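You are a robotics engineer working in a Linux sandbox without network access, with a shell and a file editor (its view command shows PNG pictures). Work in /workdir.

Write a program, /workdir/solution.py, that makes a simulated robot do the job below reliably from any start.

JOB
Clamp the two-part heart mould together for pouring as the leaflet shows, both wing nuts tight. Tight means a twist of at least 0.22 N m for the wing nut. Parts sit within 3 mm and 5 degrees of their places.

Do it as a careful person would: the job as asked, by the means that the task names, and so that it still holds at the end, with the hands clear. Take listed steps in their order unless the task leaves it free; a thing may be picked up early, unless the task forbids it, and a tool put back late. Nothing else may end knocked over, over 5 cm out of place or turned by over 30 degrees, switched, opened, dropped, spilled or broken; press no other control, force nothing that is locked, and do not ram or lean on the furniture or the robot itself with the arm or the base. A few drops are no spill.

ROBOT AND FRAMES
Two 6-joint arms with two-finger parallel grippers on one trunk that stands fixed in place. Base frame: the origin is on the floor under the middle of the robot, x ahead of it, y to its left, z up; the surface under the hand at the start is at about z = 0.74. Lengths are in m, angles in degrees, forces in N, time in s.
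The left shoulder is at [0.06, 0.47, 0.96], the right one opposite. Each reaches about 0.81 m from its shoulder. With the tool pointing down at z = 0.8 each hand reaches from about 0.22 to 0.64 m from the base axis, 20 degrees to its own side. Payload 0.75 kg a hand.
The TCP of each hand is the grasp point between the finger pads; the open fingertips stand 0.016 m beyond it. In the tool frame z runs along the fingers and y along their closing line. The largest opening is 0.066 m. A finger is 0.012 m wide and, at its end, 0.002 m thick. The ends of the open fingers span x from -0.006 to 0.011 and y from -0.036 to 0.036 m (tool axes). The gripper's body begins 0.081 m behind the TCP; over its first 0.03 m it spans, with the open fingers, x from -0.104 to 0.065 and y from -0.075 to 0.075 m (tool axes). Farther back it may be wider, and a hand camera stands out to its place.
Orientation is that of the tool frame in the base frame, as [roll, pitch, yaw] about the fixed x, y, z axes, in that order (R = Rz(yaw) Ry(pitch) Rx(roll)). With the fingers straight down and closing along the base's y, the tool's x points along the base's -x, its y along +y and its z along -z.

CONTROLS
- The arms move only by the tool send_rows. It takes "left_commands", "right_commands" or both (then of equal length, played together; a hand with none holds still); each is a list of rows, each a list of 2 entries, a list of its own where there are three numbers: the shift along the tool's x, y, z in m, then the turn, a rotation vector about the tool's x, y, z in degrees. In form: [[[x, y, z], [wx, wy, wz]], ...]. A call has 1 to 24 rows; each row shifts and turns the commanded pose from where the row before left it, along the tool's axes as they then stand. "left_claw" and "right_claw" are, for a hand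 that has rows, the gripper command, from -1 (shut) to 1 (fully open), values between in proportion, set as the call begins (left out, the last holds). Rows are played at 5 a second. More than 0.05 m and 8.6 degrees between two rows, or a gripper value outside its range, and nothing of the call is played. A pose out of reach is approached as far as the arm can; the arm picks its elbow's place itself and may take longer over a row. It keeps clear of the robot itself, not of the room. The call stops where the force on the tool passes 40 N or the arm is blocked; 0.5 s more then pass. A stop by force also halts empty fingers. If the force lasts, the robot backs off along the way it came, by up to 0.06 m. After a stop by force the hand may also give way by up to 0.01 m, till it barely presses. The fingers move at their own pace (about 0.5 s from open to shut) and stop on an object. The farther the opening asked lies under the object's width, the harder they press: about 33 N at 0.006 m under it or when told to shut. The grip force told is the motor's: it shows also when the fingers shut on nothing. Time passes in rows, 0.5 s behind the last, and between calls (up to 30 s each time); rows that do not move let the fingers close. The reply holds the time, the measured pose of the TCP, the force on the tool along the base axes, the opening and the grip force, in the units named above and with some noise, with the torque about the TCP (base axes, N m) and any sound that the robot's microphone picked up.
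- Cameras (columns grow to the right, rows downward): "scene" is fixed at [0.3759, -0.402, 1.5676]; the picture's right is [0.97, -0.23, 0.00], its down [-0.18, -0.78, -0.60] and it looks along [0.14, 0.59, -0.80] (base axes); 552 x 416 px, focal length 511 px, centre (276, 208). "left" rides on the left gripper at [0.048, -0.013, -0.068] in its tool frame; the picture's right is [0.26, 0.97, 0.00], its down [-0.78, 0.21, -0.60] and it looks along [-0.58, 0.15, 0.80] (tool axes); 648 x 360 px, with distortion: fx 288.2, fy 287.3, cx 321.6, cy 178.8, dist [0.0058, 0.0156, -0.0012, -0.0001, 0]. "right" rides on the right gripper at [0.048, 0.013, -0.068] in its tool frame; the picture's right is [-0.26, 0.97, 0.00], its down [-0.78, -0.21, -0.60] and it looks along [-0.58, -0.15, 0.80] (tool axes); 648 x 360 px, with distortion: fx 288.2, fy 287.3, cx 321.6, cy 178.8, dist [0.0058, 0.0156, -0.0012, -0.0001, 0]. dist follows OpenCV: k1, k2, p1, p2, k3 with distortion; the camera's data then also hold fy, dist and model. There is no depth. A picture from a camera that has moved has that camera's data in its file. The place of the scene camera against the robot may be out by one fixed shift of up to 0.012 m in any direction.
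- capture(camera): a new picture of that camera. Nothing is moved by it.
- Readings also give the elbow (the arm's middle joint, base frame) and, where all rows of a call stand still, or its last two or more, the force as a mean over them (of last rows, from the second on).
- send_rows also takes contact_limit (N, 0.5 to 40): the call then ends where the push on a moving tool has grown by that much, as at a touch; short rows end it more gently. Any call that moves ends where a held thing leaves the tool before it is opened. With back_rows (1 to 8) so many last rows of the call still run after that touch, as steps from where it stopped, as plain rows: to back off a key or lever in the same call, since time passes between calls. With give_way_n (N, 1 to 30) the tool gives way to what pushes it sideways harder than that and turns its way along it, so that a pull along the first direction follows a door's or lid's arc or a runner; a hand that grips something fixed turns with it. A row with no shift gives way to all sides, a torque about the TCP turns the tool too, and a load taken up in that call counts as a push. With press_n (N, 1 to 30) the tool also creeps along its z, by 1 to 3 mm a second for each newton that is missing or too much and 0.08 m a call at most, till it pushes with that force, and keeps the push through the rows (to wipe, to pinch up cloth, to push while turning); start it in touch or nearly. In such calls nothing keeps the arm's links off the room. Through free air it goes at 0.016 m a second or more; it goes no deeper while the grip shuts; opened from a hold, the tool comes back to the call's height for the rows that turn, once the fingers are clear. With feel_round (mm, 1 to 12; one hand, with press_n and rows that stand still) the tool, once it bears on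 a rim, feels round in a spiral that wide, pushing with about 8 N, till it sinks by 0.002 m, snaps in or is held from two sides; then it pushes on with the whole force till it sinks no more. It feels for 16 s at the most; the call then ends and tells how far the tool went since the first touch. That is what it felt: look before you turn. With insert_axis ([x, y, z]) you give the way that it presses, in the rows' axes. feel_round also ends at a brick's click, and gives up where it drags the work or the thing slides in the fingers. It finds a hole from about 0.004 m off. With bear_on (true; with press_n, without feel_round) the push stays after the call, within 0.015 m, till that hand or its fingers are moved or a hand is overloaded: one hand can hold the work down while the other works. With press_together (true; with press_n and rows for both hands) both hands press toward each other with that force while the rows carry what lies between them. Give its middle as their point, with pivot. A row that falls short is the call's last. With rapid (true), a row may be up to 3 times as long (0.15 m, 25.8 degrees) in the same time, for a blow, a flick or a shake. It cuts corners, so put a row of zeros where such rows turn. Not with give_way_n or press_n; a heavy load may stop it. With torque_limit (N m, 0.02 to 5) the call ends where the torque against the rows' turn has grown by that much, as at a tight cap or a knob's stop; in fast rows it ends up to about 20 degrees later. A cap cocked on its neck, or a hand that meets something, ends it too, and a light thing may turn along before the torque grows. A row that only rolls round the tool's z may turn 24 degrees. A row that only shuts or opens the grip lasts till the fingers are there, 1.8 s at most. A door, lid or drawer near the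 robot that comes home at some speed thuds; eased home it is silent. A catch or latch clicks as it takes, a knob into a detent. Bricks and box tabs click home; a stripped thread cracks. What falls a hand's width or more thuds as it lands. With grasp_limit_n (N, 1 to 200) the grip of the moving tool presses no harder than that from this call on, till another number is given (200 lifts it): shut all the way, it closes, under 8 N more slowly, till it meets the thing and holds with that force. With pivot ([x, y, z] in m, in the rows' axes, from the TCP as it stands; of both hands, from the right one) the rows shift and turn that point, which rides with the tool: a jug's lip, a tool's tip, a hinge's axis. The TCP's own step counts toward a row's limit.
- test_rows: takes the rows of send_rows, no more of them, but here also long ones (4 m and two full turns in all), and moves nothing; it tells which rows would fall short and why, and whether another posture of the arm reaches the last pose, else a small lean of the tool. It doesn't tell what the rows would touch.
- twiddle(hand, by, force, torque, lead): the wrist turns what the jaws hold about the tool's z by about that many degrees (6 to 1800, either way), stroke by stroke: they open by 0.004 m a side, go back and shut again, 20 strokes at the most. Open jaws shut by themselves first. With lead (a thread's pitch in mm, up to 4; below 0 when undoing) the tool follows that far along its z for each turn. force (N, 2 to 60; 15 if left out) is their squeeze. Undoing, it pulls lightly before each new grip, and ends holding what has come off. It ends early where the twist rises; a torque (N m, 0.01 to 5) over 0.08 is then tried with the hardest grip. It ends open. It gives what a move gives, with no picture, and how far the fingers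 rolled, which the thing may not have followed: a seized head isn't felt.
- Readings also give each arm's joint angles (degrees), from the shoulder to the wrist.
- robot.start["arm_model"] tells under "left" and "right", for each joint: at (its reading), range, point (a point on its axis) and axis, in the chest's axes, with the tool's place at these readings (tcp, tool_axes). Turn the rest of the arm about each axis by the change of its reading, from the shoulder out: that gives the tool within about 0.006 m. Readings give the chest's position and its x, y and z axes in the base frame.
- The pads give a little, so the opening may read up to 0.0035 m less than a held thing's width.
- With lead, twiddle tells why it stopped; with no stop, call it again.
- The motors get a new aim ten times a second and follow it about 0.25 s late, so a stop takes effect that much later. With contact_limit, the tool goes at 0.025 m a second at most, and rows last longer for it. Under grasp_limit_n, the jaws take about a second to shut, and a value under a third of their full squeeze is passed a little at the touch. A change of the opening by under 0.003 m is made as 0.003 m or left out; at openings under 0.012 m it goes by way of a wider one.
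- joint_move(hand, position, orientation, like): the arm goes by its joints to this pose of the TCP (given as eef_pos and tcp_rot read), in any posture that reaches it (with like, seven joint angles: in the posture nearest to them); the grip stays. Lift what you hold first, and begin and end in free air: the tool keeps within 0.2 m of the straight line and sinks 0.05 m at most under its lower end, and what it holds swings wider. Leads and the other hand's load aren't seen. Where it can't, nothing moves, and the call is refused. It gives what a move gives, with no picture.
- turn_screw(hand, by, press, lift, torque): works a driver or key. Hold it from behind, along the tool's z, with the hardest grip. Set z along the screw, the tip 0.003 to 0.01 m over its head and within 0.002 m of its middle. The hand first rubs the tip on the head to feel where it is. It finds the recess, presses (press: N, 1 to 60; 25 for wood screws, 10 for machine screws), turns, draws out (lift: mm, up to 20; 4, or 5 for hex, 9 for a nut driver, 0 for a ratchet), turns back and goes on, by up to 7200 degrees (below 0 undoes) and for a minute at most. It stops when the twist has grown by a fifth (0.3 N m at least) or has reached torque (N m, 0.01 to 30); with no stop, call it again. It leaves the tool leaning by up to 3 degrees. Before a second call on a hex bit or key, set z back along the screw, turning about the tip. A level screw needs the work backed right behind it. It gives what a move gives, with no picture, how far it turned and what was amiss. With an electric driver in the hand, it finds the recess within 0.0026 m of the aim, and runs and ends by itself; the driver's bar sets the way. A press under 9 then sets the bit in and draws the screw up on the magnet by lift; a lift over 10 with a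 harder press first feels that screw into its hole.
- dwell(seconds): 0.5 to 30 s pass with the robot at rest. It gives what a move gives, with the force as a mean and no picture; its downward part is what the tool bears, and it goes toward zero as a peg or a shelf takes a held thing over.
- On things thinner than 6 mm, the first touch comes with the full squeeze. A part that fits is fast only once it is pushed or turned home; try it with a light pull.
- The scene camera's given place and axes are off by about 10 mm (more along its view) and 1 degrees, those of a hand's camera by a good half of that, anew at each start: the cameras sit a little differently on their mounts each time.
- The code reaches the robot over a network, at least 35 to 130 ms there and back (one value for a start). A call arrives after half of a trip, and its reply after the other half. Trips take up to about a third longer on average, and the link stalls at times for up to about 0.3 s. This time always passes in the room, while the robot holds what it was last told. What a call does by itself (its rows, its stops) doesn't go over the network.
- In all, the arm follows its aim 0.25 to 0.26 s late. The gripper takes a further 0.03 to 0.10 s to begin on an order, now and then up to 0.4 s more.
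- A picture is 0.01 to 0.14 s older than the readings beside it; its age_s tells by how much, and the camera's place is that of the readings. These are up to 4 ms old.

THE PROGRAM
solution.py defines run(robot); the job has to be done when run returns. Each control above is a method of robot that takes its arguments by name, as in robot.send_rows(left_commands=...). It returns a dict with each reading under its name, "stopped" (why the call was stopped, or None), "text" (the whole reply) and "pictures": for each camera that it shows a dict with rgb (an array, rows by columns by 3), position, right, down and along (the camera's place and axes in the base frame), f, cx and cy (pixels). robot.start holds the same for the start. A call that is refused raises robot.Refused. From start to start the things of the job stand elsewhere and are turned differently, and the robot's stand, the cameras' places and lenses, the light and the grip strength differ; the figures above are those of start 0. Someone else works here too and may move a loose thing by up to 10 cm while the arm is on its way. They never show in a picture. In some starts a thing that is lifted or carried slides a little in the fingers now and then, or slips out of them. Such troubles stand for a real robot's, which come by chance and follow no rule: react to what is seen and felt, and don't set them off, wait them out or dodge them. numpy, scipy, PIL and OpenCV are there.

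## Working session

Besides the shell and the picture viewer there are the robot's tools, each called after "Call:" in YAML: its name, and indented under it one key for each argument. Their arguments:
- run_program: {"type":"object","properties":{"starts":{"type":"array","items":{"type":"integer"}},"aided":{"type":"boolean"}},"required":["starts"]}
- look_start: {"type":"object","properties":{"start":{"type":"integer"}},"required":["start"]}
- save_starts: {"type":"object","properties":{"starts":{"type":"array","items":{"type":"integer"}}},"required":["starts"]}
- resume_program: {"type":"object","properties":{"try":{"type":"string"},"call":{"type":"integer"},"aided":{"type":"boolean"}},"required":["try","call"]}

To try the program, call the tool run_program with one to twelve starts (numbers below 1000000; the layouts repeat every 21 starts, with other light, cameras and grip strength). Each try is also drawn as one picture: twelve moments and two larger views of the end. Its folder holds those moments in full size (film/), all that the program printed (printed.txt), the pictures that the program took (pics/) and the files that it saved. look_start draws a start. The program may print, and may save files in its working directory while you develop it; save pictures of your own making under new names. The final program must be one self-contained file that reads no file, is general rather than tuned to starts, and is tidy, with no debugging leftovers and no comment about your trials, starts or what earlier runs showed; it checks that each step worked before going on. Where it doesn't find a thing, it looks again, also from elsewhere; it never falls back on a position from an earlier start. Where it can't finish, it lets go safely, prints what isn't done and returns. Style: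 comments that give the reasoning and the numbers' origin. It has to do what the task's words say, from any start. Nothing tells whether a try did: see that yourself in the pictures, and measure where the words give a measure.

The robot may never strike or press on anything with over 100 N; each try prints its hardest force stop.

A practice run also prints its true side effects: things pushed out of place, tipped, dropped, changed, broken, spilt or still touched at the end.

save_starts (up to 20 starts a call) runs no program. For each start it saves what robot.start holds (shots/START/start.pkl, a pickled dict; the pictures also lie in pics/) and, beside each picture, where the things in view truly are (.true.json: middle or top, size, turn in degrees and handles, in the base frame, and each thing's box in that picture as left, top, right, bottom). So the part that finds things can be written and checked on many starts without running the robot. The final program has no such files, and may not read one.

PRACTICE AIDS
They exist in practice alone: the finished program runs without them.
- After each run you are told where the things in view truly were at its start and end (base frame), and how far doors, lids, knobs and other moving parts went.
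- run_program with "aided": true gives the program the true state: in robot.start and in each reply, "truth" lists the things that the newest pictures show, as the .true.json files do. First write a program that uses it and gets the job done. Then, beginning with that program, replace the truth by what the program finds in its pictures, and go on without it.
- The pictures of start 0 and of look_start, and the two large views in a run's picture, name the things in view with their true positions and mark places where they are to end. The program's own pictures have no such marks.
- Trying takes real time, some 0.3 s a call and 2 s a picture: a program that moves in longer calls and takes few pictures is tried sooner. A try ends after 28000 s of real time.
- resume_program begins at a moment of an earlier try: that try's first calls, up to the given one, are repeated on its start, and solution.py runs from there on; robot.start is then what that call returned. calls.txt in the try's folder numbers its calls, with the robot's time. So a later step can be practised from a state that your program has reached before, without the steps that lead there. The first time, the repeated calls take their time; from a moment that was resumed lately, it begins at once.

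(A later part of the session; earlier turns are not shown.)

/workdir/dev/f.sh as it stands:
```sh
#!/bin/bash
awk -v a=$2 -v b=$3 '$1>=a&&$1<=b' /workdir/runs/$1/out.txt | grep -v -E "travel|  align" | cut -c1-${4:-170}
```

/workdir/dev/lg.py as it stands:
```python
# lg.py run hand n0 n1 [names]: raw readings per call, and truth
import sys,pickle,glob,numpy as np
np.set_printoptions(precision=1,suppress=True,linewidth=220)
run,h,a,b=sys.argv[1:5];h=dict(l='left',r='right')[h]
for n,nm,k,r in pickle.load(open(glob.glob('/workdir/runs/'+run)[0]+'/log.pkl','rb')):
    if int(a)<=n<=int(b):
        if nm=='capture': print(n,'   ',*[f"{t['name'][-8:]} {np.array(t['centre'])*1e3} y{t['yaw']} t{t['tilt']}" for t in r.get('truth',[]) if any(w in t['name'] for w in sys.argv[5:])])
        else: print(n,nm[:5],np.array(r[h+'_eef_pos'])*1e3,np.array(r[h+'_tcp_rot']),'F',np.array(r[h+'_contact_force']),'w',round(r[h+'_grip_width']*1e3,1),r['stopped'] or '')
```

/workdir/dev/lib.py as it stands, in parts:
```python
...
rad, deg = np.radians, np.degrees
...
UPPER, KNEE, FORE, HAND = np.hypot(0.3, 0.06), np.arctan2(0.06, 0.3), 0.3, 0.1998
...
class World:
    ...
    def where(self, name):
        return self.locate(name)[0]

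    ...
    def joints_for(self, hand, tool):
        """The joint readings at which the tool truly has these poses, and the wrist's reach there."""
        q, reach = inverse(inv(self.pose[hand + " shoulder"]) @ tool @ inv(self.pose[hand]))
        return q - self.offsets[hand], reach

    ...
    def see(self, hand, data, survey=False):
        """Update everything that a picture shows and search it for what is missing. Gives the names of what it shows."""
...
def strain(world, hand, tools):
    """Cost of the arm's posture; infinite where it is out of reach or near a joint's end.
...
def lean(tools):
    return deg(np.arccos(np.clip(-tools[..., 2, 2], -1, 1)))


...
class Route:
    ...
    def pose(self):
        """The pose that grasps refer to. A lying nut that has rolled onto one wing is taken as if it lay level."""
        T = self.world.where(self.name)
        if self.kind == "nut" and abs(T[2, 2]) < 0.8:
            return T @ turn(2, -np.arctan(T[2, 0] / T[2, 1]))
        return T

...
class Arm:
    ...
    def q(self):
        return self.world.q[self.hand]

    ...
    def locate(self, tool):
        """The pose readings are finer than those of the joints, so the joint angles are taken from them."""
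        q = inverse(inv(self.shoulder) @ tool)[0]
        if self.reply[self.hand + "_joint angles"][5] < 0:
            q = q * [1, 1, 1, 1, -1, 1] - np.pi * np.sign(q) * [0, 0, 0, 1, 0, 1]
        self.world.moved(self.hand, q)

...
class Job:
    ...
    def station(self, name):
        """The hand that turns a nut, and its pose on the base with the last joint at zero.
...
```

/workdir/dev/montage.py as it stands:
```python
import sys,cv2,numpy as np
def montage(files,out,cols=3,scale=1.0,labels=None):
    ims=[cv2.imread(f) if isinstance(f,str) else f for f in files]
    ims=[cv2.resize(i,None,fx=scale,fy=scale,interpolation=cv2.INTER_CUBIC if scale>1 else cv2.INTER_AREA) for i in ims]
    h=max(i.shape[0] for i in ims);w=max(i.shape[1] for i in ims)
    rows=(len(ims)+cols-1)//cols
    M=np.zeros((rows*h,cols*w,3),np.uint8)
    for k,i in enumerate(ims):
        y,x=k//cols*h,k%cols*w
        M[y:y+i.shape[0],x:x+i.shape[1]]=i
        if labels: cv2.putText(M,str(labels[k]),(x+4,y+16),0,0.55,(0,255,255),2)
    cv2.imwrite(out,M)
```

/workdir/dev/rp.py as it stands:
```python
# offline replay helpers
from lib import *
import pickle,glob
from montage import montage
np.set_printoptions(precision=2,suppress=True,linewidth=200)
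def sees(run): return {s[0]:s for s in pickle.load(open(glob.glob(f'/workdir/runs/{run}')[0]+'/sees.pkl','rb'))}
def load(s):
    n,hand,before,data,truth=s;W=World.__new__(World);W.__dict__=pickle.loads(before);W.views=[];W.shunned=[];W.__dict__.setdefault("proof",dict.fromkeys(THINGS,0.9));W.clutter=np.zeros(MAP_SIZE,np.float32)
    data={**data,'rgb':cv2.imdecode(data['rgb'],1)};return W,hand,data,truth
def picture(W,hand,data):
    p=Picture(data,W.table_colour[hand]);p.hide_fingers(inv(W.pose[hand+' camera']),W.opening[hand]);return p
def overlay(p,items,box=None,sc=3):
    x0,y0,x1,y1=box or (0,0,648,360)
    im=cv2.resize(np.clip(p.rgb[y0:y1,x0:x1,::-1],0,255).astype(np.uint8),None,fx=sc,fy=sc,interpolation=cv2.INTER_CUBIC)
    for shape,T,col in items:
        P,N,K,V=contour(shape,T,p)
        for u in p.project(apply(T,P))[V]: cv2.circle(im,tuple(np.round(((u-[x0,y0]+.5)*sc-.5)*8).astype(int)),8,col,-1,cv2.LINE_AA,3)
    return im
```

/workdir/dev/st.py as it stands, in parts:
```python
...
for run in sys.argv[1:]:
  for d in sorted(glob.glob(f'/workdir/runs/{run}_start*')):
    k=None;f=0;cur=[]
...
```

```bash
cd /workdir/dev; export OMP_NUM_THREADS=1; cat > sk.py <<'E'
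# sk.py runs: per nut station: reach, lean, spread of the hand's miss at the stroke starts, strokes, upsets
import sys,glob,pickle,re,numpy as np
from lib import *
np.set_printoptions(precision=1,suppress=True,linewidth=200)
rows=[]
for run in sys.argv[1:]:
  for d in sorted(glob.glob(f'/workdir/runs/{run}_start*')):
    log={e[0]:e for e in pickle.load(open(d+'/log.pkl','rb'))};cur=None
    for l in open(d+'/out.txt'):
        w=l.split()
        if len(w)<2: continue
        if w[1]=='station': cur=dict(d=d.split('/')[-1],n=w[0],nut=w[3],hand=w[4],cost=w[5],lean=w[6],m=[],q=[],up=0);rows.append(cur)
        elif w[1]=='stroke':
            cur['m'].append([float(x) for x in l[l.index('[')+1:l.index(']')].split()])
            cur['q'].append(log[int(w[0])-1][3][cur['hand']+'_joint angles'])
        elif w[1]=='upset' and cur and w[2]=='nut': cur['up']+=1
out=[]
for r in rows:
    if len(r['m'])<5: continue
    m=np.array(r['m']);q=np.array(r['q']).mean(0);e=rad(q[3])-KNEE
    reach=np.sqrt(UPPER**2+FORE**2+2*UPPER*FORE*np.cos(e))
    out.append((reach,f"{r['d']} {r['n']:>4} {r['hand'][0]} reach {reach:.3f} lean {r['lean']:>4} q {q[[1,3,4,5]].round()} n {len(m)} up {r['up']} z {m[:,2].mean():.1f} sd {m[:,2].std():.1f} [{m[:,2].min():.1f} {m[:,2].max():.1f}] xy {np.sqrt((m[:,:2]**2).sum(1).mean()):.1f}"))
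for _,s in sorted(out): print(s)
E
python3 sk.py 037 039
```

```text
037_start144  391 l reach 0.364 lean  0.0 q [ 17. 117.   2.  45.] n 12 up 1 z -0.2 sd 0.4 [-0.9 0.3] xy 0.8
039_start166  460 r reach 0.391 lean  0.0 q [ 21. 111.   0.  48.] n 12 up 1 z -0.0 sd 0.2 [-0.4 0.3] xy 1.0
037_start145  657 r reach 0.392 lean  0.0 q [ 21. 111.   0.  48.] n 12 up 0 z -0.6 sd 0.2 [-0.9 -0.3] xy 0.5
039_start156  429 r reach 0.414 lean  0.0 q [ 24. 105.   0.  50.] n 12 up 0 z -0.1 sd 0.2 [-0.6 0.0] xy 0.6
039_start151  712 r reach 0.433 lean  0.0 q [ 27. 100.   3.  53.] n 12 up 1 z 0.1 sd 0.5 [-0.7 0.9] xy 1.0
037_start144  619 l reach 0.450 lean  0.0 q [29. 95.  2. 55.] n 13 up 0 z -0.0 sd 0.3 [-0.4 0.5] xy 0.6
037_start136  463 l reach 0.460 lean  0.0 q [31. 93. -0. 55.] n 13 up 0 z -0.5 sd 0.2 [-0.9 -0.2] xy 0.7
037_start127  593 l reach 0.464 lean  0.0 q [32. 91.  0. 58.] n 13 up 0 z -0.3 sd 0.3 [-0.9 0.3] xy 0.9
039_start179  611 r reach 0.478 lean  0.0 q [34. 87.  0. 58.] n 13 up 0 z -0.1 sd 0.4 [-0.8 0.6] xy 1.1
039_start168  632 l reach 0.502 lean  0.0 q [38. 79. -1. 63.] n 14 up 0 z -0.3 sd 0.4 [-1.0 0.6] xy 0.9
037_start136  321 r reach 0.502 lean  0.0 q [38. 79.  0. 62.] n 12 up 0 z 0.1 sd 0.3 [-0.4 0.6] xy 0.9
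039_start153  346 r reach 0.505 lean  0.0 q [39. 78. -1. 62.] n 12 up 0 z 0.1 sd 1.1 [-1.9 1.5] xy 1.0
039_start175  392 r reach 0.506 lean  0.0 q [39. 78. -3. 64.] n 12 up 0 z -0.3 sd 0.4 [-1.1 0.3] xy 0.8
039_start162  428 r reach 0.507 lean  0.0 q [39. 78.  1. 64.] n 12 up 0 z 0.1 sd 0.3 [-0.5 0.5] xy 0.9
037_start133  421 r reach 0.507 lean  0.0 q [39. 78. -3. 64.] n 12 up 0 z 0.1 sd 0.3 [-0.3 0.7] xy 0.8
037_start140  513 l reach 0.516 lean  0.0 q [41. 74.  1. 66.] n 13 up 1 z 0.0 sd 0.8 [-1.5 0.9] xy 0.6
039_start151  864 r reach 0.517 lean  0.0 q [41. 74.  3. 64.] n 14 up 0 z 0.1 sd 0.3 [-0.4 0.7] xy 1.3
037_start131  417 r reach 0.518 lean  0.0 q [41. 74.  2. 65.] n 13 up 0 z -0.4 sd 0.4 [-1.2 0.0] xy 0.8
037_start142  821 r reach 0.518 lean  0.0 q [41. 74.  4. 65.] n 13 up 0 z -0.2 sd 0.3 [-0.8 0.2] xy 1.1
039_start167  493 l reach 0.530 lean  0.0 q [44. 69. -2. 69.] n 13 up 0 z 0.0 sd 0.5 [-0.7 0.5] xy 0.5
037_start128  451 r reach 0.531 lean  0.0 q [44. 69. -0. 67.] n 12 up 0 z -0.1 sd 0.7 [-0.9 1.4] xy 0.6
039_start166  602 r reach 0.539 lean  2.0 q [45. 66. -2. 68.] n 13 up 0 z 0.3 sd 0.5 [-0.8 0.9] xy 0.8
039_start162  567 r reach 0.539 lean  0.0 q [45. 66.  1. 70.] n 13 up 0 z -0.3 sd 0.6 [-1.9 0.7] xy 1.1
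037_start145  784 r reach 0.539 lean  0.0 q [45. 66.  0. 68.] n 13 up 0 z -0.2 sd 1.4 [-3.5 1.5] xy 0.9
039_start164  464 r reach 0.543 lean  2.0 q [46. 64. -1. 69.] n 12 up 0 z 0.2 sd 1.5 [-2.1 2.2] xy 0.9
037_start127  373 r reach 0.546 lean  4.0 q [47. 63.  2. 66.] n 12 up 0 z -0.1 sd 1.1 [-2.1 1.5] xy 1.1
039_start153  485 l reach 0.547 lean  4.0 q [47. 62. -3. 64.] n 13 up 0 z -0.0 sd 0.4 [-0.7 0.7] xy 0.8
039_start179  400 r reach 0.548 lean  4.0 q [47. 62. -0. 66.] n 12 up 0 z 0.2 sd 0.8 [-1.3 1.6] xy 1.0
037_start138  720 l reach 0.548 lean  2.0 q [48. 62. -1. 70.] n 13 up 0 z -0.2 sd 0.7 [-1.8 0.9] xy 1.1
039_start167  351 r reach 0.550 lean  6.0 q [48. 61. -1. 65.] n 12 up 1 z 0.0 sd 0.8 [-1.1 1.4] xy 1.0
039_start155  566 r reach 0.551 lean  2.0 q [48. 61. -4. 69.] n 13 up 0 z -0.1 sd 0.4 [-0.7 0.4] xy 1.0
039_start164  605 l reach 0.552 lean  6.0 q [48. 60. -2. 68.] n 14 up 0 z 0.1 sd 0.6 [-0.8 1.3] xy 1.3
037_start128  725 l reach 0.553 lean  2.0 q [48. 60.  2. 70.] n 13 up 0 z -0.2 sd 0.8 [-1.6 2.1] xy 1.6
039_start156  572 r reach 0.553 lean  4.0 q [48. 60.  0. 67.] n 13 up 0 z 0.3 sd 0.8 [-1.1 1.3] xy 0.8
039_start155  428 r reach 0.565 lean  8.0 q [52. 54. -4. 66.] n 12 up 0 z 0.2 sd 1.0 [-1.4 1.7] xy 1.1
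037_start129  447 r reach 0.566 lean  8.0 q [52. 53. -5. 67.] n 13 up 0 z 0.9 sd 1.8 [-3.0 3.1] xy 1.3
039_start168  425 l reach 0.567 lean 10.0 q [52. 53. -1. 66.] n 12 up 0 z -0.3 sd 0.4 [-1.1 0.2] xy 0.8
037_start131  566 l reach 0.568 lean  8.0 q [53. 52. -3. 69.] n 14 up 0 z -0.0 sd 0.8 [-1.4 1.3] xy 1.0
037_start129  647 l reach 0.570 lean 12.0 q [53. 51.  4. 62.] n 14 up 0 z 0.7 sd 1.6 [-1.4 4.7] xy 1.6
037_start140  353 r reach 0.570 lean 12.0 q [53. 51.  5. 63.] n 12 up 1 z 0.7 sd 1.7 [-2.5 2.7] xy 1.1
039_start160  518 r reach 0.571 lean 10.0 q [54. 50. -2. 65.] n 12 up 0 z 0.6 sd 1.1 [-1.0 2.3] xy 1.0
037_start142  684 r reach 0.572 lean 10.0 q [54. 50.  4. 67.] n 12 up 2 z 0.2 sd 1.7 [-2.5 3.2] xy 1.1
039_start160  656 l reach 0.584 lean 10.0 q [57. 42.  5. 71.] n 17 up 13 z 0.7 sd 3.9 [-5.0 8.2] xy 6.8
037_start138  539 r reach 0.591 lean 18.0 q [61. 37.  2. 64.] n 5 up 0 z 0.6 sd 0.3 [0.2 1.1] xy 1.6
037_start138  585 r reach 0.591 lean 18.0 q [61. 37.  2. 65.] n 7 up 0 z 1.0 sd 0.8 [-0.6 2.1] xy 1.1
```

```bash
cd /workdir/dev; export OMP_NUM_THREADS=1; cat > t1.py <<'E'
from rp import *
S=sees('039_start160');W,h,d,t=load(S[656]);W.see(h,d)
J=Job.__new__(Job);J.world=W;J.parked={'right'}
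hand,st=J.station('nut 2');T=W.where('base')@st
q,r=W.joints_for(hand,T);print(hand,deg(q),r,strain(W,hand,T[None]),lean(T),W.pose['left shoulder'][:3,3],deg(W.offsets['left']),T[:3,3])
log={e[0]:e for e in pickle.load(open('/workdir/runs/039_start160/log.pkl','rb'))}
for n in range(660,745):
    _,name,k,rep=log[n]
    if name=='capture': continue
    print(n,name[:5],np.array(k['like'])[[0,1,3,4,5,6]] if 'like' in k else '',np.array(rep['left_joint angles'])[[0,1,3,4,5,6]],np.array(rep['left_eef_pos'])*1e3)
E
python3 t1.py | head -60
```

```text
left [-36.9   52.1   52.92  -3.4   66.06  -0.  ] 0.566024792874685 [1.09] 9.988747215430653 [0.05 0.47 0.96] [-0.72 -0.26  0.21  2.71 -1.16 -1.85] [0.52 0.1  0.82]
660 joint [37.09 48.7  52.37  3.5  68.36 84.96] [36.9 49.3 52.8  3.4 68.7 85. ] [526.3 105.7 850.6]
661 joint [37.06 49.94 53.06  3.63 67.3  84.86] [36.9 50.4 53.1  3.6 67.5 85. ] [526.5 104.6 838.7]
662 joint [37.06 51.3  51.87  3.37 66.25 84.88] [37.  51.7 52.8  3.6 66.6 84.7] [527.3 103.8 826.6]
663 joint [37.06 51.88 51.7   3.35 65.84 85.13] [37.  52.7 51.9  3.6 66.4 84.7] [529.2 102.4 821.7]
664 joint [36.98 51.1  52.23  3.42 66.09 85.04] [37.  52.7 51.9  3.6 66.5 84.7] [529.2 102.5 821.7]
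665 dwell  [37.  52.7 51.9  3.6 66.6 84.7] [529.1 102.5 821.7]
667 send_  [  37.    52.7   52.3    3.6   66.5 -137.6] [527.6 103.2 819.6]
668 send_  [  37.    52.7   52.3    3.6   66.5 -137.7] [527.7 103.3 819.7]
669 joint [36.99 50.99 52.44  3.22 65.92 85.64] [37.  52.7 52.9  3.3 65.7 85.2] [528.3 104.3 817. ]
670 dwell  [37.  52.7 52.8  3.3 66.2 85.2] [527.4 104.8 817.3]
672 send_  [  36.    52.6   52.6    2.9   65.3 -136.7] [537.9 112.3 819.2]
673 send_  [  37.    52.6   52.6    3.1   65.8 -137.3] [529.3 104.1 819.2]
674 joint [37.   50.88 52.38  3.22 66.02 82.44] [37.  52.5 52.8  3.3 66.1 82.2] [528.2 104.7 818.8]
675 dwell  [37.  52.5 52.8  3.3 66.1 82.2] [528.2 104.6 819. ]
677 send_  [  36.7   52.5   52.7    3.2   66.  -140.2] [530.6 106.6 819.9]
678 send_  [  36.9   52.4   52.7    3.2   65.8 -140.8] [529.3 104.5 820.2]
679 joint [ 36.99  50.82  52.3    3.23  66.04 112.43] [ 36.9  52.4  52.7   3.3  66.1 112.1] [528.9 104.4 820.8]
680 dwell  [ 36.9  52.4  52.7   3.3  66.1 112.1] [528.9 104.4 820.9]
682 send_  [  36.8   52.3   52.9    3.3   65.8 -110.3] [529.6 105.3 820.2]
683 send_  [  36.8   52.3   52.9    3.2   65.8 -110.3] [529.7 105.2 820.3]
684 joint [36.99 50.83 52.23  3.27 66.09 82.5 ] [36.9 52.3 52.7  3.2 66.  82.3] [529.9 104.9 821.2]
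685 dwell  [36.9 52.3 52.7  3.3 66.  82.3] [530.  104.8 821.5]
687 send_  [  36.9   52.3   52.7    3.2   66.3 -139.9] [528.5 105.2 822. ]
688 send_  [  37.    52.3   52.6    3.1   66.3 -140.2] [528.6 105.1 822.3]
689 joint [ 37.02  50.84  52.16   3.27  66.17 113.32] [ 37.   52.3  52.5   3.3  66.3 113. ] [528.9 104.2 823. ]
690 dwell  [ 37.   52.3  52.5   3.3  66.3 113. ] [529.  104.  823.3]
692 send_  [  37.2   52.2   52.5    3.1   66.2 -109.7] [528.4 102.6 823.3]
693 send_  [  37.1   52.3   52.5    2.9   66.5 -109.6] [528.3 103.9 823.1]
694 joint [37.   50.9  52.09  3.32 66.17 81.82] [37.3 52.2 52.3  3.5 66.2 81.4] [527.8 100.2 824.3]
695 dwell  [37.3 52.2 52.3  3.5 66.2 81.4] [527.8 100.2 824.3]
697 send_  [  37.1   52.2   52.5    3.1   66.1 -140.9] [528.7 102.7 823.7]
698 send_  [  37.1   52.2   52.5    3.2   66.3 -141.1] [528.3 102.7 823.9]
699 joint [ 35.12  58.03  38.1    5.19  73.34 120.99] [ 35.2  58.5  39.    5.   73.  120.8] [554.9 100.4 830.2]
700 dwell  [ 35.2  58.5  39.    5.1  73.1 120.9] [554.6 100.6 830.2]
702 send_  [ 35.7  58.9  38.5   5.4  73.6 -90.3] [550.   95.7 828.6]
703 send_  [ 35.7  58.9  38.4   5.5  73.8 -90.5] [549.5  95.5 829.4]
704 joint [35.1  58.19 38.24  5.26 73.14 -5.72] [35.3 59.  38.4  5.3 73.5 -6. ] [553.5  98.8 828.6]
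705 dwell  [35.3 59.  38.4  5.3 73.5 -5.9] [553.5  98.8 828.6]
707 send_  [  34.9   59.1   38.9    5.4   73.3 -164.5] [554.3 103.1 824.7]
708 send_  [  34.9   59.1   38.7    5.1   73.3 -164.7] [555.5 103.2 825.6]
709 joint [34.99 58.2  38.6   5.36 72.9  47.49] [34.9 59.2 38.9  5.3 72.9 47.4] [555.7 102.4 824.2]
710 dwell  [34.9 59.2 38.9  5.3 72.8 47.4] [555.6 102.5 823.9]
712 send_  [35.1 59.2 39.3  5.4 72.9 47.6] [552.9 102.  821.6]
713 joint [34.99 58.2  38.6   5.36 72.9  57.65] [35.1 59.2 39.2  5.4 72.9 57.5] [553.  101.9 821.9]
714 send_  [35.1 59.2 39.2  5.6 73.  57.5] [552.4 101.5 822. ]
715 joint [ 34.75  60.07  34.86   5.65  75.09 104.62] [ 34.9  60.9  35.1   5.6  75.4 104.3] [557.3  99.9 825.9]
716 dwell  [ 34.9  61.   34.8   5.6  75.5 104.3] [557.6  99.7 826.2]
718 send_  [  35.    61.    35.4    5.7   75.  -104.8] [556.4  99.2 822.8]
719 send_  [  35.    61.1   35.1    5.7   75.3 -104.9] [556.3  99.3 824.2]
720 joint [34.75 60.09 35.07  5.6  74.73 64.23] [34.9 61.1 34.9  5.7 75.1 63.9] [558.   99.  824.6]
721 dwell  [34.9 61.1 35.   5.7 75.1 63.9] [557.9  99.2 824.3]
723 send_  [  34.7   61.3   35.5    5.6   75.  -145.2] [557.4 102.2 819.8]
724 send_  [  34.7   61.3   35.5    5.6   74.5 -145.8] [558.4 101.5 819.9]
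725 joint [ 34.71  59.91  35.54   5.58  74.43 119.71] [ 34.6  61.2  36.1   5.5  74.3 119.2] [558.6 103.4 817.4]
726 dwell  [ 34.6  61.2  36.1   5.6  74.3 119.5] [558.5 103.1 817.6]
728 send_  [ 34.6  61.2  35.2   5.7  75.  105.1] [559.2 102.8 822.1]
729 send_  [34.9 61.2 35.1  5.6 74.9  5.3] [558.2  99.5 822.8]
730 send_  [ 34.9  61.2  35.7   5.5  74.7 -89.6] [556.8 100.9 819.5]
731 send_  [ 34.8  61.2  35.7   5.5  74.7 -90.1] [557.2 101.3 819.5]
```

```bash
cd /workdir/dev; export OMP_NUM_THREADS=1; python3 lg.py 039_start160 l 656 712 "wing nut" "clamp base" | cut -c1-190 | grep -v dwell; ./f.sh 039_start160 660 712 200 | grep -v rolled
```

```text
656     amp base [513.  23. 774.] y-101.0 t0 wing nut [528.  99. 816.] y-131.0 t0 wing nut [498. -54. 809.] y-39.0 t0
657 joint [523.1 109.1 862. ] [-170.6   -2.3 -131.3] F [-10.5   7.5   0.1] w 53.6 
659     amp base [513.  23. 774.] y-101.0 t0 wing nut [528.  99. 816.] y-131.0 t0 wing nut [498. -54. 809.] y-39.0 t0
660 joint [526.3 105.7 850.6] [-170.6   -2.5 -131.1] F [-3.3  2.4  1.8] w 53.6 
661 joint [526.5 104.6 838.7] [-170.7   -2.7 -131. ] F [ 1.6 -1.5  3.2] w 53.6 
662 joint [527.3 103.8 826.6] [-170.9   -2.7 -131.2] F [-10.4   8.3   2.2] w 53.6 
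663 joint [529.2 102.4 821.7] [-170.8   -2.7 -131.3] F [-11.6   8.6   0.9] w 53.6 
664 joint [529.2 102.5 821.7] [-170.9   -2.7 -131.3] F [-0.4  0.4 -0.9] w 53.6 
666     amp base [513.  23. 774.] y-101.0 t0 wing nut [528.  99. 816.] y-131.0 t0 wing nut [498. -54. 809.] y-39.0 t0
667 send_ [527.6 103.2 819.6] [171.7  -3.8   6.9] F [ 7.2 -5.   0.2] w 22.0 
668 send_ [527.7 103.3 819.7] [171.7  -3.9   6.8] F [-3.6  3.7  0.2] w 51.9 
669 joint [528.3 104.3 817. ] [-171.1   -2.4 -130.9] F [ 5.6 -4.  -2.3] w 51.9 
671     amp base [513.  23. 774.] y-101.0 t0 wing nut [528.  99. 815.] y46.0 t0 wing nut [498. -54. 809.] y-39.0 t0
672 send_ [537.9 112.3 819.2] [171.5  -4.9   8.7] F [ 7.8 -4.2  0.6] w 23.2 
673 send_ [529.3 104.1 819.2] [171.7  -4.5   7.1] F [ 1.9 -1.4 -0.8] w 51.9 
674 joint [528.2 104.7 818.8] [-171.1   -1.9 -133.8] F [ 5. -3. -1.] w 51.9 
676     amp base [514.  24. 774.] y-102.0 t0 wing nut [530. 101. 815.] y-104.0 t0 wing nut [498. -52. 809.] y-40.0 t0
677 send_ [530.6 106.6 819.9] [171.9  -4.7   4.6] F [-0.1  0.6 -1.1] w 22.3 
678 send_ [529.3 104.5 820.2] [171.9  -4.9   3.8] F [ 9.  -6.8 -1.4] w 52.2 
679 joint [528.9 104.4 820.8] [-173.    -6.2 -104. ] F [ 5.5 -3.3 -0.4] w 52.2 
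681     amp base [514.  24. 774.] y-102.0 t0 wing nut [530. 101. 814.] y46.0 t0 wing nut [498. -52. 809.] y-40.0 t0
682 send_ [529.6 105.3 820.2] [170.6  -0.1  34. ] F [11.2 -7.7  1.7] w 22.0 
683 send_ [529.7 105.2 820.3] [170.6  -0.1  34. ] F [-2.4  2.7  0.2] w 51.9 
684 joint [529.9 104.9 821.2] [-170.7   -1.9 -133.6] F [-4.   3.5 -2. ] w 51.9 
686     amp base [514.  24. 774.] y-102.0 t0 wing nut [530. 101. 814.] y-103.0 t0 wing nut [498. -52. 809.] y-40.0 t0
687 send_ [528.5 105.2 822. ] [172.   -4.6   4.6] F [-3.7  3.3 -1. ] w 22.3 
688 send_ [528.6 105.1 822.3] [172.1  -4.7   4.2] F [-1.5  2.  -0.6] w 52.2 
689 joint [528.9 104.2 823. ] [-173.    -6.3 -103.2] F [-6.5  5.8 -2.5] w 52.2 
691     amp base [514.  24. 774.] y-102.0 t0 wing nut [530. 101. 813.] y46.0 t0 wing nut [498. -52. 809.] y-40.0 t0
692 send_ [528.4 102.6 823.3] [170.5  -0.2  34.2] F [ 2.8 -3.5 -0.2] w 22.0 
693 send_ [528.3 103.9 823.1] [170.8  -0.2  34.3] F [-2.3  2.9  1.3] w 51.9 
694 joint [527.8 100.2 824.3] [-170.4   -1.9 -134.9] F [ 3.8 -3.1 -0.4] w 52.2 
696     amp base [527.  24. 774.] y-110.0 t0 wing nut [554.  97. 813.] y88.0 t0 wing nut [500. -49. 809.] y-48.0 t0
697 send_ [528.7 102.7 823.7] [171.9  -5.1   3.4] F [-7.1  4.9 -1.6] w 22.0 
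698 send_ [528.3 102.7 823.9] [171.9  -5.    3.2] F [ 0.8 -1.  -1.3] w 51.9 
699 joint [554.9 100.4 830.2] [-174.4   -9.1  -93.7] F [-6.6  4.8  1.6] w 51.9 
701     amp base [527.  24. 774.] y-110.0 t0 wing nut [554.  97. 813.] y-40.0 t0 wing nut [500. -49. 809.] y-48.0 t0
702 send_ [550.   95.7 828.6] [171.1   5.3  54.7] F [-6.8  4.1  1.8] w 22.6 
703 send_ [549.5  95.5 829.4] [171.1   5.4  54.5] F [-1.1  0.5  0.9] w 52.2 
704 joint [553.5  98.8 828.6] [-175.6    9.6  140.3] F [-10.4   8.1   1.1] w 52.2 
706     amp base [526.  24. 774.] y-110.0 t0 wing nut [553.  98. 812.] y-133.0 t0 wing nut [500. -49. 809.] y-48.0 t0
707 send_ [554.3 103.1 824.7] [172.5  -6.8 -17.7] F [ 6.4 -3.6  4.5] w 37.4 
708 send_ [555.5 103.2 825.6] [172.7  -7.1 -18.1] F [-8.3  7.4  0.1] w 52.5 
709 joint [555.7 102.4 824.2] [-169.8    2.2 -166.1] F [ 7.3 -5.2  0.9] w 52.5 
711     amp base [529.  24. 774.] y-112.0 t0 wing nut [558.  97. 812.] y72.0 t0 wing nut [500. -48. 809.] y-50.0 t0
712 send_ [552.9 102.  821.6] [-170.1    1.9 -166.1] F [-8.2  6.2 -1. ] w 22.0 stopped in row 2 (left hand): the held thing left the tool; the commanded pose is now the measured one
 663   advance [(-2.1, 2.2, 28.7), (-2.0, 1.0, 16.8), (-1.3, 0.1, 4.7), (0.5, -1.3, -0.2)]
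 666   see l base:0.67/30[-4.3  0.6  0.1 -0.2  0.1] nut 2:0.79/111[-4.2  1.4 -0.5  0.3  0.3]
 666 stroke -85 gap 7.35 [ 0.5  -2.06 -0.37]
 671   see l base:0.92/21[-4.2  0.6  0.1 -0.2  0.1] nut 2:0.77/110[-4.2  1.5 -0.1 -0.3  0.3]
 671 stroke -85 gap 6.71 [-1.58  0.33 -4.75]
 676   upset nut 2
 676   see l base:0.75/21[-5.2 -0.4  0.1  0.7  0.1] nut 2:0.82/91[-6.1 -0.5 -0.6  0.3  0.3]
 676 stroke -82 gap 6.2 [-2.12 -0.69 -3.6 ]
 681   upset nut 2
 681   see l base:0.83/36[-5.1 -0.4  0.1  0.7  0.1] nut 2:0.75/98[-6.  -0.4 -0.4  0.2  0.3]
 681 stroke -112 gap 5.47 [-1.35 -0.96 -1.49]
 686   upset nut 2
 686   see l base:0.60/29[-5.1 -0.4  0.1  0.7  0.1] nut 2:0.84/93[-5.9 -0.4 -0.9  0.1  0.3]
 686 stroke -82 gap 4.95 [-0.49 -0.27 -0.81]
 691   upset nut 2
 691   see l base:0.80/37[-5.  -0.4  0.1  0.7  0.1] nut 2:0.75/96[-5.8 -0.3 -0.6 -0.1  0.2]
 691 stroke -113 gap 4.22 [-1.05 -1.22  0.91]
 696   shoved blue 120 143
 696   shoved bar 128 157
 696   upset nut 2
 696   see l base:0.90/28[-5.5  0.1  0.2 -0.4  0.1] nut 2:0.75/73[-5.3  0.9 -0.9 -0.6  0.3]
 696 stroke -82 gap 3.77 [-2.   -4.6   1.99]
 701   upset nut 2
 701   see l base:0.95/46[-5.3  0.   0.2 -0.4  0.2] nut 2:0.73/94[-5.1  0.8 -1.4 -0.   0.3]
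 701 stroke -132 gap 3.32 [ 0.55 -1.53  7.94]
 706   see l base!:0.35/20 pink!:0.30/59 nut 2!:0.34/99
 706 stroke -6 gap 2.7 [ 0.38 -2.34  5.72]
 711   shoved blue 109 129
 711   upset nut 2
 711   see l base!:0.95/10 nut 2:0.83/94[-5.   0.7 -1.  -0.3  0.2]
 711 stroke -59 gap 2.47 [1.51 0.58 1.02]
 712 STOP stopped in row 2 (left hand): the held thing left the tool; the commanded pose is now the measured one
```

```bash
cd /workdir/dev; export OMP_NUM_THREADS=1; ./f.sh 039_start175 460 625 170 | grep -v -E "see . (base|pink|blue|bar|block)[^n]*$"; python3 lg.py 039_start175 r 470 530 "wing nut" | grep wing| cut -c1-150
```

```text
 462 ===== run the second nut down t=517.0 real=1022
 462 route nut 2 right 11.7 True [-10.   9.   4.] 104.0
 466   see r nut 2:0.95/100[-0.6  0.6  0.3  0.1  0.1]
 469   see r nut 2:0.94/130[-0.7  0.6  0.4 -0.   0.1]
 470   advance [(0.9, 0.9, 0.1)]
 475   advance [(0.0, 2.3, 11.0), (-1.0, 0.8, 4.8), (0.7, 0.4, 0.4)]
 476 width 0.0314
 480   see r nut 2^:0.87/131[-0.2  1.5  0.4 -0.4  0.2]
 480 destination [ 0.5  -0.41  0.75] False
 484   see r nut 2^:0.83/131[-0.8  0.5  0.8 -0.2  0.5]
 486   advance [(0.5, -0.4, 11.7), (0.5, -0.6, 0.2)]
 490   advance [(0.2, -0.4, 4.1), (0.9, 1.0, 0.7), (1.3, 0.4, 0.7), (1.1, 0.3, 0.8)]
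 496   see r nut 2:0.92/107[ 0.4  0.1  0.3 -0.3 -0. ]
 496 route nut 2 right 8.8 False [ 0. 11. 17.] 65.0
 500   see r nut 2:0.92/90[ 0.4  0.2  0.3 -0.2 -0. ]
 503   see r nut 2:0.87/116[ 0.4  0.1  0.3 -0.1 -0. ]
 504   advance [(-0.6, 0.5, -0.8)]
 507   advance [(2.3, 3.7, 8.0), (0.9, 1.8, 3.1), (-0.3, 0.4, 0.1)]
 508 width 0.037
 512   see r nut 2^:0.86/111[ 0.9  1.1  0.6 -0.1 -0.3]
 512 destination [ 0.47 -0.41  0.74] False
 516   see r block!:0.00/32 nut 2^:0.83/85[ 1.1  0.7  0.2 -0.6 -0.4]
 518   advance [(0.1, -0.2, 12.1), (0.1, -0.1, 0.4)]
 521 STOP stopped (right hand): the held thing left the tool; the commanded pose is now the measured one
 521 TROUBLE nut 2 slipped out
 532   see r block:0.99/108 funnel:0.93/150
 535   see r base:0.80/37[ 0.6  0.5 -0.1  0.1  0.1] pink!:0.21/29 blue:0.53/96 bar:0.91/190 block:0.91/19 funnel:0.96/133 nut 1:0.78/29
 541   see r base:0.97/44[ 0.6  0.5 -0.1  0.1  0.1] pink:0.66/36 blue:0.93/95 bar:0.89/99 block:0.94/141 funnel:0.95/51 nut 1:0.84/24
 545   see l base:0.70/53[ 0.6  0.5 -0.1  0.1  0.1] pink!:0.16/25 blue:0.99/48 bar:0.83/142 nut 1:0.63/29
 548   see l base:0.67/37[ 0.6  0.5 -0.1  0.1  0.1] bar:0.81/46 block:0.96/68 funnel!:0.00/11
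 555   see r base!:0.59/23 pink!:0.00/33 blue:0.58/76 bar:0.87/105 block:0.97/57
 558   see r base:0.87/27[ 0.6  0.5 -0.1  0.1  0.1] pink!:0.11/54 blue!:0.43/127 bar:0.91/173 nut 1:0.87/32
 561   see r base!:0.96/10 pink!:0.07/54 blue:0.71/39 bar:0.83/58 nut 1:0.90/28
 567   see r base:0.95/38[ 0.6  0.5 -0.1  0.1  0.1] pink!:0.16/34 blue:0.96/24 bar:0.92/16 block:1.00/73 funnel:0.87/96
 570   see r 
 574   see l base:0.82/28[ 0.6  0.5 -0.1  0.1  0.1] pink!:0.00/34 blue:0.96/48 bar:0.88/87
 577   see l base:0.88/23[ 0.6  0.5 -0.1  0.1  0.1] pink!:0.12/39 blue:0.96/74 bar:0.85/64 block:0.85/30
 580   see l 
 583   see l 
 586   see l 
 589   see l 
 596   found nut 2 0.61 [ 0.43 -0.4   0.75]
 596   see r block:0.99/114 funnel:0.92/179 nut 2:0.73/53[ 1.   0.  -0.6 -1.2 -1. ]
 596 route nut 2 left inf False [ 0.  3. 26.] 0.0
 596 TROUBLE nut 2 is out of reach
 606   found nut 2 0.81 [ 0.43 -0.4   0.75]
 606   see r block:0.99/57 funnel:0.96/152 nut 2:0.93/47[ 0.5  0.2 -0.7 -1.9 -0.7]
 606 route nut 2 left inf False [ 0.  3. 26.] 0.0
 606 TROUBLE nut 2 is out of reach
 615   see r block:0.99/57 funnel:0.96/152
 618   see r base:0.81/37[ 0.6  0.5 -0.1  0.1  0.1] pink!:0.23/29 blue:0.53/96 bar:0.91/182 block:0.98/20 funnel:0.96/133 nut 1:0.85/29
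 624   see r base:0.98/42[ 0.6  0.5 -0.1  0.1  0.1] pink:0.77/36 blue:0.92/95 bar:0.90/99 block:0.98/142 funnel:0.97/51 nut 1:0.80/24
480     wing nut [ 658. -341.  784.] y27.0 t90 wing nut [341. -56. 809.] y119.0 t0
484     wing nut [ 510. -405.  782.] y140.0 t90 wing nut [341. -56. 809.] y119.0 t0
496     wing nut [ 509. -403.  748.] y140.0 t90 wing nut [341. -56. 809.] y119.0 t0
500     wing nut [ 509. -403.  748.] y140.0 t90 wing nut [341. -56. 809.] y119.0 t0
503     wing nut [ 509. -403.  748.] y140.0 t90 wing nut [341. -56. 809.] y119.0 t0
512     wing nut [ 506. -405.  783.] y141.0 t91 wing nut [341. -56. 809.] y119.0 t0
516     wing nut [ 463. -406.  788.] y-99.0 t33 wing nut [341. -56. 809.] y119.0 t0
529     wing nut [ 422. -390.  747.] y-138.0 t118 wing nut [341. -56. 809.] y119.0 t0
```

```bash
cd /workdir/runs; for f in 03[5-9]_start*/out.txt; do grep -B4 -E "TROUBLE (nut|bar|pink|blue|funnel).*(slipped|shifted)|TROUBLE stopped.*left the tool|TROUBLE missed" $f | grep -v STOP | cut -c1-75 | tr -s ' ' | tr '\n' '|' | sed "s/--/\n/g" | sed "s#^#${f%%/*} #"; echo; done | grep -v '^$' | cut -c1-330
```

```text
035_start0  390 see l bar^:0.93/137[ 4.2 -1. 0.2 0.4 0.2]| 390 destination [0.49 0.13 0.79] True| 390 travel 2 0.012| 392 TROUBLE bar slipped out|
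035_start14  298 advance [(2.7, -2.3, 10.1), (1.4, -1.3, 4.3), (0.2, 0.7, 0.6)]| 298 align [0.9]| 299 width 0.0378| 303 see r nut 1!^:0.01/69| 303 TROUBLE nut 1 slipped out|
035_start14 | 718 feel [-1.65 -0.96] [-2.81 -1.1 7.04] 2.8| 720 advance [(-2.0, 1.8, 9.7), (-0.2, 3.6, 9.3)]| 721 feel [ 1.94 -0.42] [-1.64 2.55 4.19] 3.5| 723 advance [(-3.3, 1.9, 5.3), (-0.0, 3.7, 5.6)]| 724 TROUBLE funnel slipped out|
035_start18  33 advance [(0.1, 0.7, 9.3), (-0.3, -0.2, 3.2), (-0.2, -0.5, -1.0)]| 33 align [0.5]| 34 width 0.0534| 38 see l pink!^:0.03/79| 38 TROUBLE pink slipped out|
035_start7  512 align [1.0]| 516 advance [(2.1, 1.3, 9.0), (0.3, 0.8, 2.0), (0.8, -0.4, 1.1), (0.5, 0| 516 align [0.3]| 517 width 0.0| 521 TROUBLE missed nut 2|
036_start105  557 see r nut 2^:0.78/109[ 2.9 -0.4 -0.2 -0.6 -1.3]| 557 destination [ 0.34 -0.1 0.75] False| 557 travel 1 0.012| 558 TROUBLE nut 2 slipped out|
036_start107 1306 feel [-1.65 -0.96] [-1.44 -1.6 13.15] 2.7|1307 feel [ 1.94 -0.42] [ 1. 1.54 13.02] 2.9|1308 feel [-1.18 1.68] [-0.32 0.98 12.64] 3.4|1311 see r blue!:0.00/64 bar!:0.00/43 funnel^:0.62/130[-1.6 2.3 0. 0.|1311 TROUBLE funnel has shifted in the fingers|
036_start113  225 align [0.5]| 228 advance [(2.9, -2.3, 9.5), (1.5, -1.0, 4.0), (0.6, -0.1, 0.2)]| 228 align [0.5]| 229 width 0.043| 232 TROUBLE bar slipped out|
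036_start114  229 see r blue^:0.95/149[-2.9 0.4 0.9 -0.1 0.4]| 229 destination [ 0.36 -0.09 0.77] True| 229 travel 2 0.012| 230 TROUBLE blue slipped out|
036_start117  339 align [0.5]| 342 advance [(3.1, 6.0, 7.0), (1.9, 2.2, 3.0), (0.2, -0.0, 0.5)]| 342 align [0.4]| 343 width 0.0| 347 TROUBLE missed nut 1|
036_start117 | 384 feel [-0.41 0.37] [0.71 0.53 5.55] 1.7| 385 feel [ 0.07 -0.77] [-1.09 -1.26 2.16] 1.1| 386 advance [(0.3, 1.4, 5.1)]| 389 see r base!:0.42/41 blue!:0.15/72 nut 1^:0.47/33[ 2.1 -0.7 1. 48.7| 389 TROUBLE nut 1 has shifted in the fingers| 391 TROUBLE nut 1 slipped out|
036_start117 | 509 feel [-0.67 -1.29] [-0.1 -3.68 29.92] 2.1| 510 feel [1.46 0.53] [ 0.72 -1.2 33.9 ] 3.2| 511 feel [-1.53 0.63] [-1.5 0.56 24.02] 3.2| 513 TROUBLE bar slipped out|
036_start117 | 637 destination [0.45 0. 0.79] True| 637 travel 2 0.012| 641 see l base!:0.00/19 pink!:0.00/33 bar!^:0.01/112| 642 TROUBLE bar slipped out|
037_start127  489 see l base:0.79/52[-0.1 -3.8 0.2 -0.3 0.1] nut 2^:0.87/125[ 1.7 -3| 489 destination [0.38 0.22 0.74] False| 489 travel 1 0.012| 490 TROUBLE nut 2 slipped out|
037_start128  621 align [0.6]| 624 advance [(0.5, 1.3, 8.6), (0.3, 0.1, 2.1), (-0.3, -0.8, -0.8)]| 624 align [0.6]| 625 width 0.0| 629 TROUBLE missed nut 2|
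037_start129  304 advance [(-0.8, -3.9, 9.2), (1.2, -1.5, 4.9), (1.9, -0.5, 1.5), (-0.| 304 align [0.5]| 305 width 0.0432| 307 TROUBLE bar slipped out|
037_start131  340 travel 1 0.012| 343 see r nut 1^:0.84/83[-0.7 -5.3 0.8 -0.4 0.2]| 345 advance [(0.3, 0.4, 13.1), (0.6, 0.1, 1.0)]| 348 TROUBLE nut 1 slipped out|
037_start138  473 align [0.3]| 476 advance [(0.3, 7.4, 7.7), (0.2, 3.2, 3.3), (0.7, 0.4, 0.5)]| 476 align [0.7]| 477 width 0.0| 481 TROUBLE missed nut 1|
037_start142  601 see r nut 1^:0.70/120[-6.4 -5. 0.1 0.2 0.4]| 601 destination [ 0.43 -0.23 0.75] False| 601 travel 2 0.012| 605 see r nut 1!^:0.32/116| 605 TROUBLE nut 1 has shifted in the fingers|
037_start142 | 634 advance [(-0.7, 4.3, 8.9), (-0.3, 1.4, 3.3), (-0.4, 0.3, -0.7)]| 634 align [0.7]| 635 width 0.0363| 636 TROUBLE nut 1 slipped out|
037_start144  527 travel 2 0.012| 531 see l nut 2^:0.78/93[-5.1 3.4 0.5 0.6 0.1]| 533 advance [(0.6, -1.3, 12.7), (0.9, 0.1, 0.7)]| 537 TROUBLE stopped (left hand): the held thing left the tool; the command| 539 destination [0.33 0.09 0.74] False| 539 travel 1 0.012| 542 see l nut 2!^:0.34/14| 542 TROUBLE nut 2 has shifted in th
037_start145  735 align [0.6]| 738 advance [(0.1, 3.0, 9.1), (-0.7, 1.9, 3.1), (-0.4, 0.3, -1.0)]| 738 align [0.7]| 739 width 0.0377| 742 TROUBLE nut 2 slipped out|
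038_start147  95 align [0.9]| 98 advance [(0.0, 1.0, 9.7), (-0.1, 0.9, 3.4), (-0.2, 0.6, -0.4)]| 98 align [0.7]| 99 width 0.0069| 103 TROUBLE missed nut 2|
038_start149  159 TEXT ['stops so far: 1, the hardest at 40 N']| 160 TEXT ['stops so far: 1, the hardest at 40 N']| 161 TEXT ['stops so far: 1, the hardest at 40 N']| 162 TEXT ['stops so far: 1, the hardest at 40 N']| 162 TROUBLE missed nut 2|
038_start154  28 align [1.1]| 31 advance [(0.2, -0.6, 9.4), (0.5, 0.4, 3.4), (0.5, 0.6, -0.2)]| 31 align [0.8]| 32 width 0.0101| 35 TROUBLE nut 1 slipped out|
038_start154 | 60 travel 2 0.012| 64 see r nut 2^:0.81/143[2.8 1.2 0.9 0.1 0.6]| 66 advance [(0.3, -0.0, 11.6), (0.3, 0.4, 0.1)]| 67 TROUBLE nut 2 slipped out|
038_start154 | 85 align [0.9]| 88 advance [(0.3, -0.6, 10.7), (0.2, -0.5, 4.7), (0.1, 0.1, 0.2)]| 88 align [0.2]| 89 width 0.0| 93 TROUBLE missed nut 2|
039_start153  208 align [1.8]| 211 advance [(-0.7, 3.4, 11.6), (-0.1, 1.3, 5.7), (0.7, -1.2, 0.8)]| 211 align [1.6]| 212 width 0.0428| 215 TROUBLE bar slipped out|
039_start162  370 align [0.5]| 373 advance [(3.9, -1.9, 9.5), (1.5, -0.1, 3.7), (0.1, 0.2, -0.7)]| 373 align [0.4]| 374 width 0.0| 378 TROUBLE missed nut 1|
039_start166  65 width 0.0541| 69 see r pink^:0.94/145[ 0.8 -3.9 0.1 -0.2 0.5]| 69 destination [ 0.36 -0.12 0.75] True| 69 travel 1 0.012| 71 TROUBLE pink slipped out|
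039_start166 | 385 see r base:0.53/60[ 0.8 -5.1 -0.1 -1. 0.1] pink!:0.11/32 nut 1^:0.| 385 destination [ 0.42 -0.36 0.74] False| 385 travel 1 0.012| 386 TROUBLE nut 1 slipped out|
039_start166 | 402 align [0.8]| 405 advance [(4.3, 2.8, 9.5), (2.4, 0.9, 4.6), (0.4, 0.4, 0.7)]| 405 align [0.2]| 406 width 0.0| 410 TROUBLE missed nut 1|
039_start175  512 travel 2 0.012| 516 see r block!:0.00/32 nut 2^:0.83/85[ 1.1 0.7 0.2 -0.6 -0.4]| 518 advance [(0.1, -0.2, 12.1), (0.1, -0.1, 0.4)]| 521 TROUBLE nut 2 slipped out|
039_start179  548 advance [(1.3, -4.8, 9.4), (1.4, -2.3, 4.6), (0.2, 0.5, 0.3)]| 548 align [0.6]| 549 width 0.0365| 550 TROUBLE stopped (right hand): the held thing left the tool; the comman| 552 destination [ 0.42 -0.4 0.74] False| 552 travel 1 0.012| 555 see r nut 2!^:0.00/30| 555 TROUBLE nut 2 has shifted in the fingers|
```

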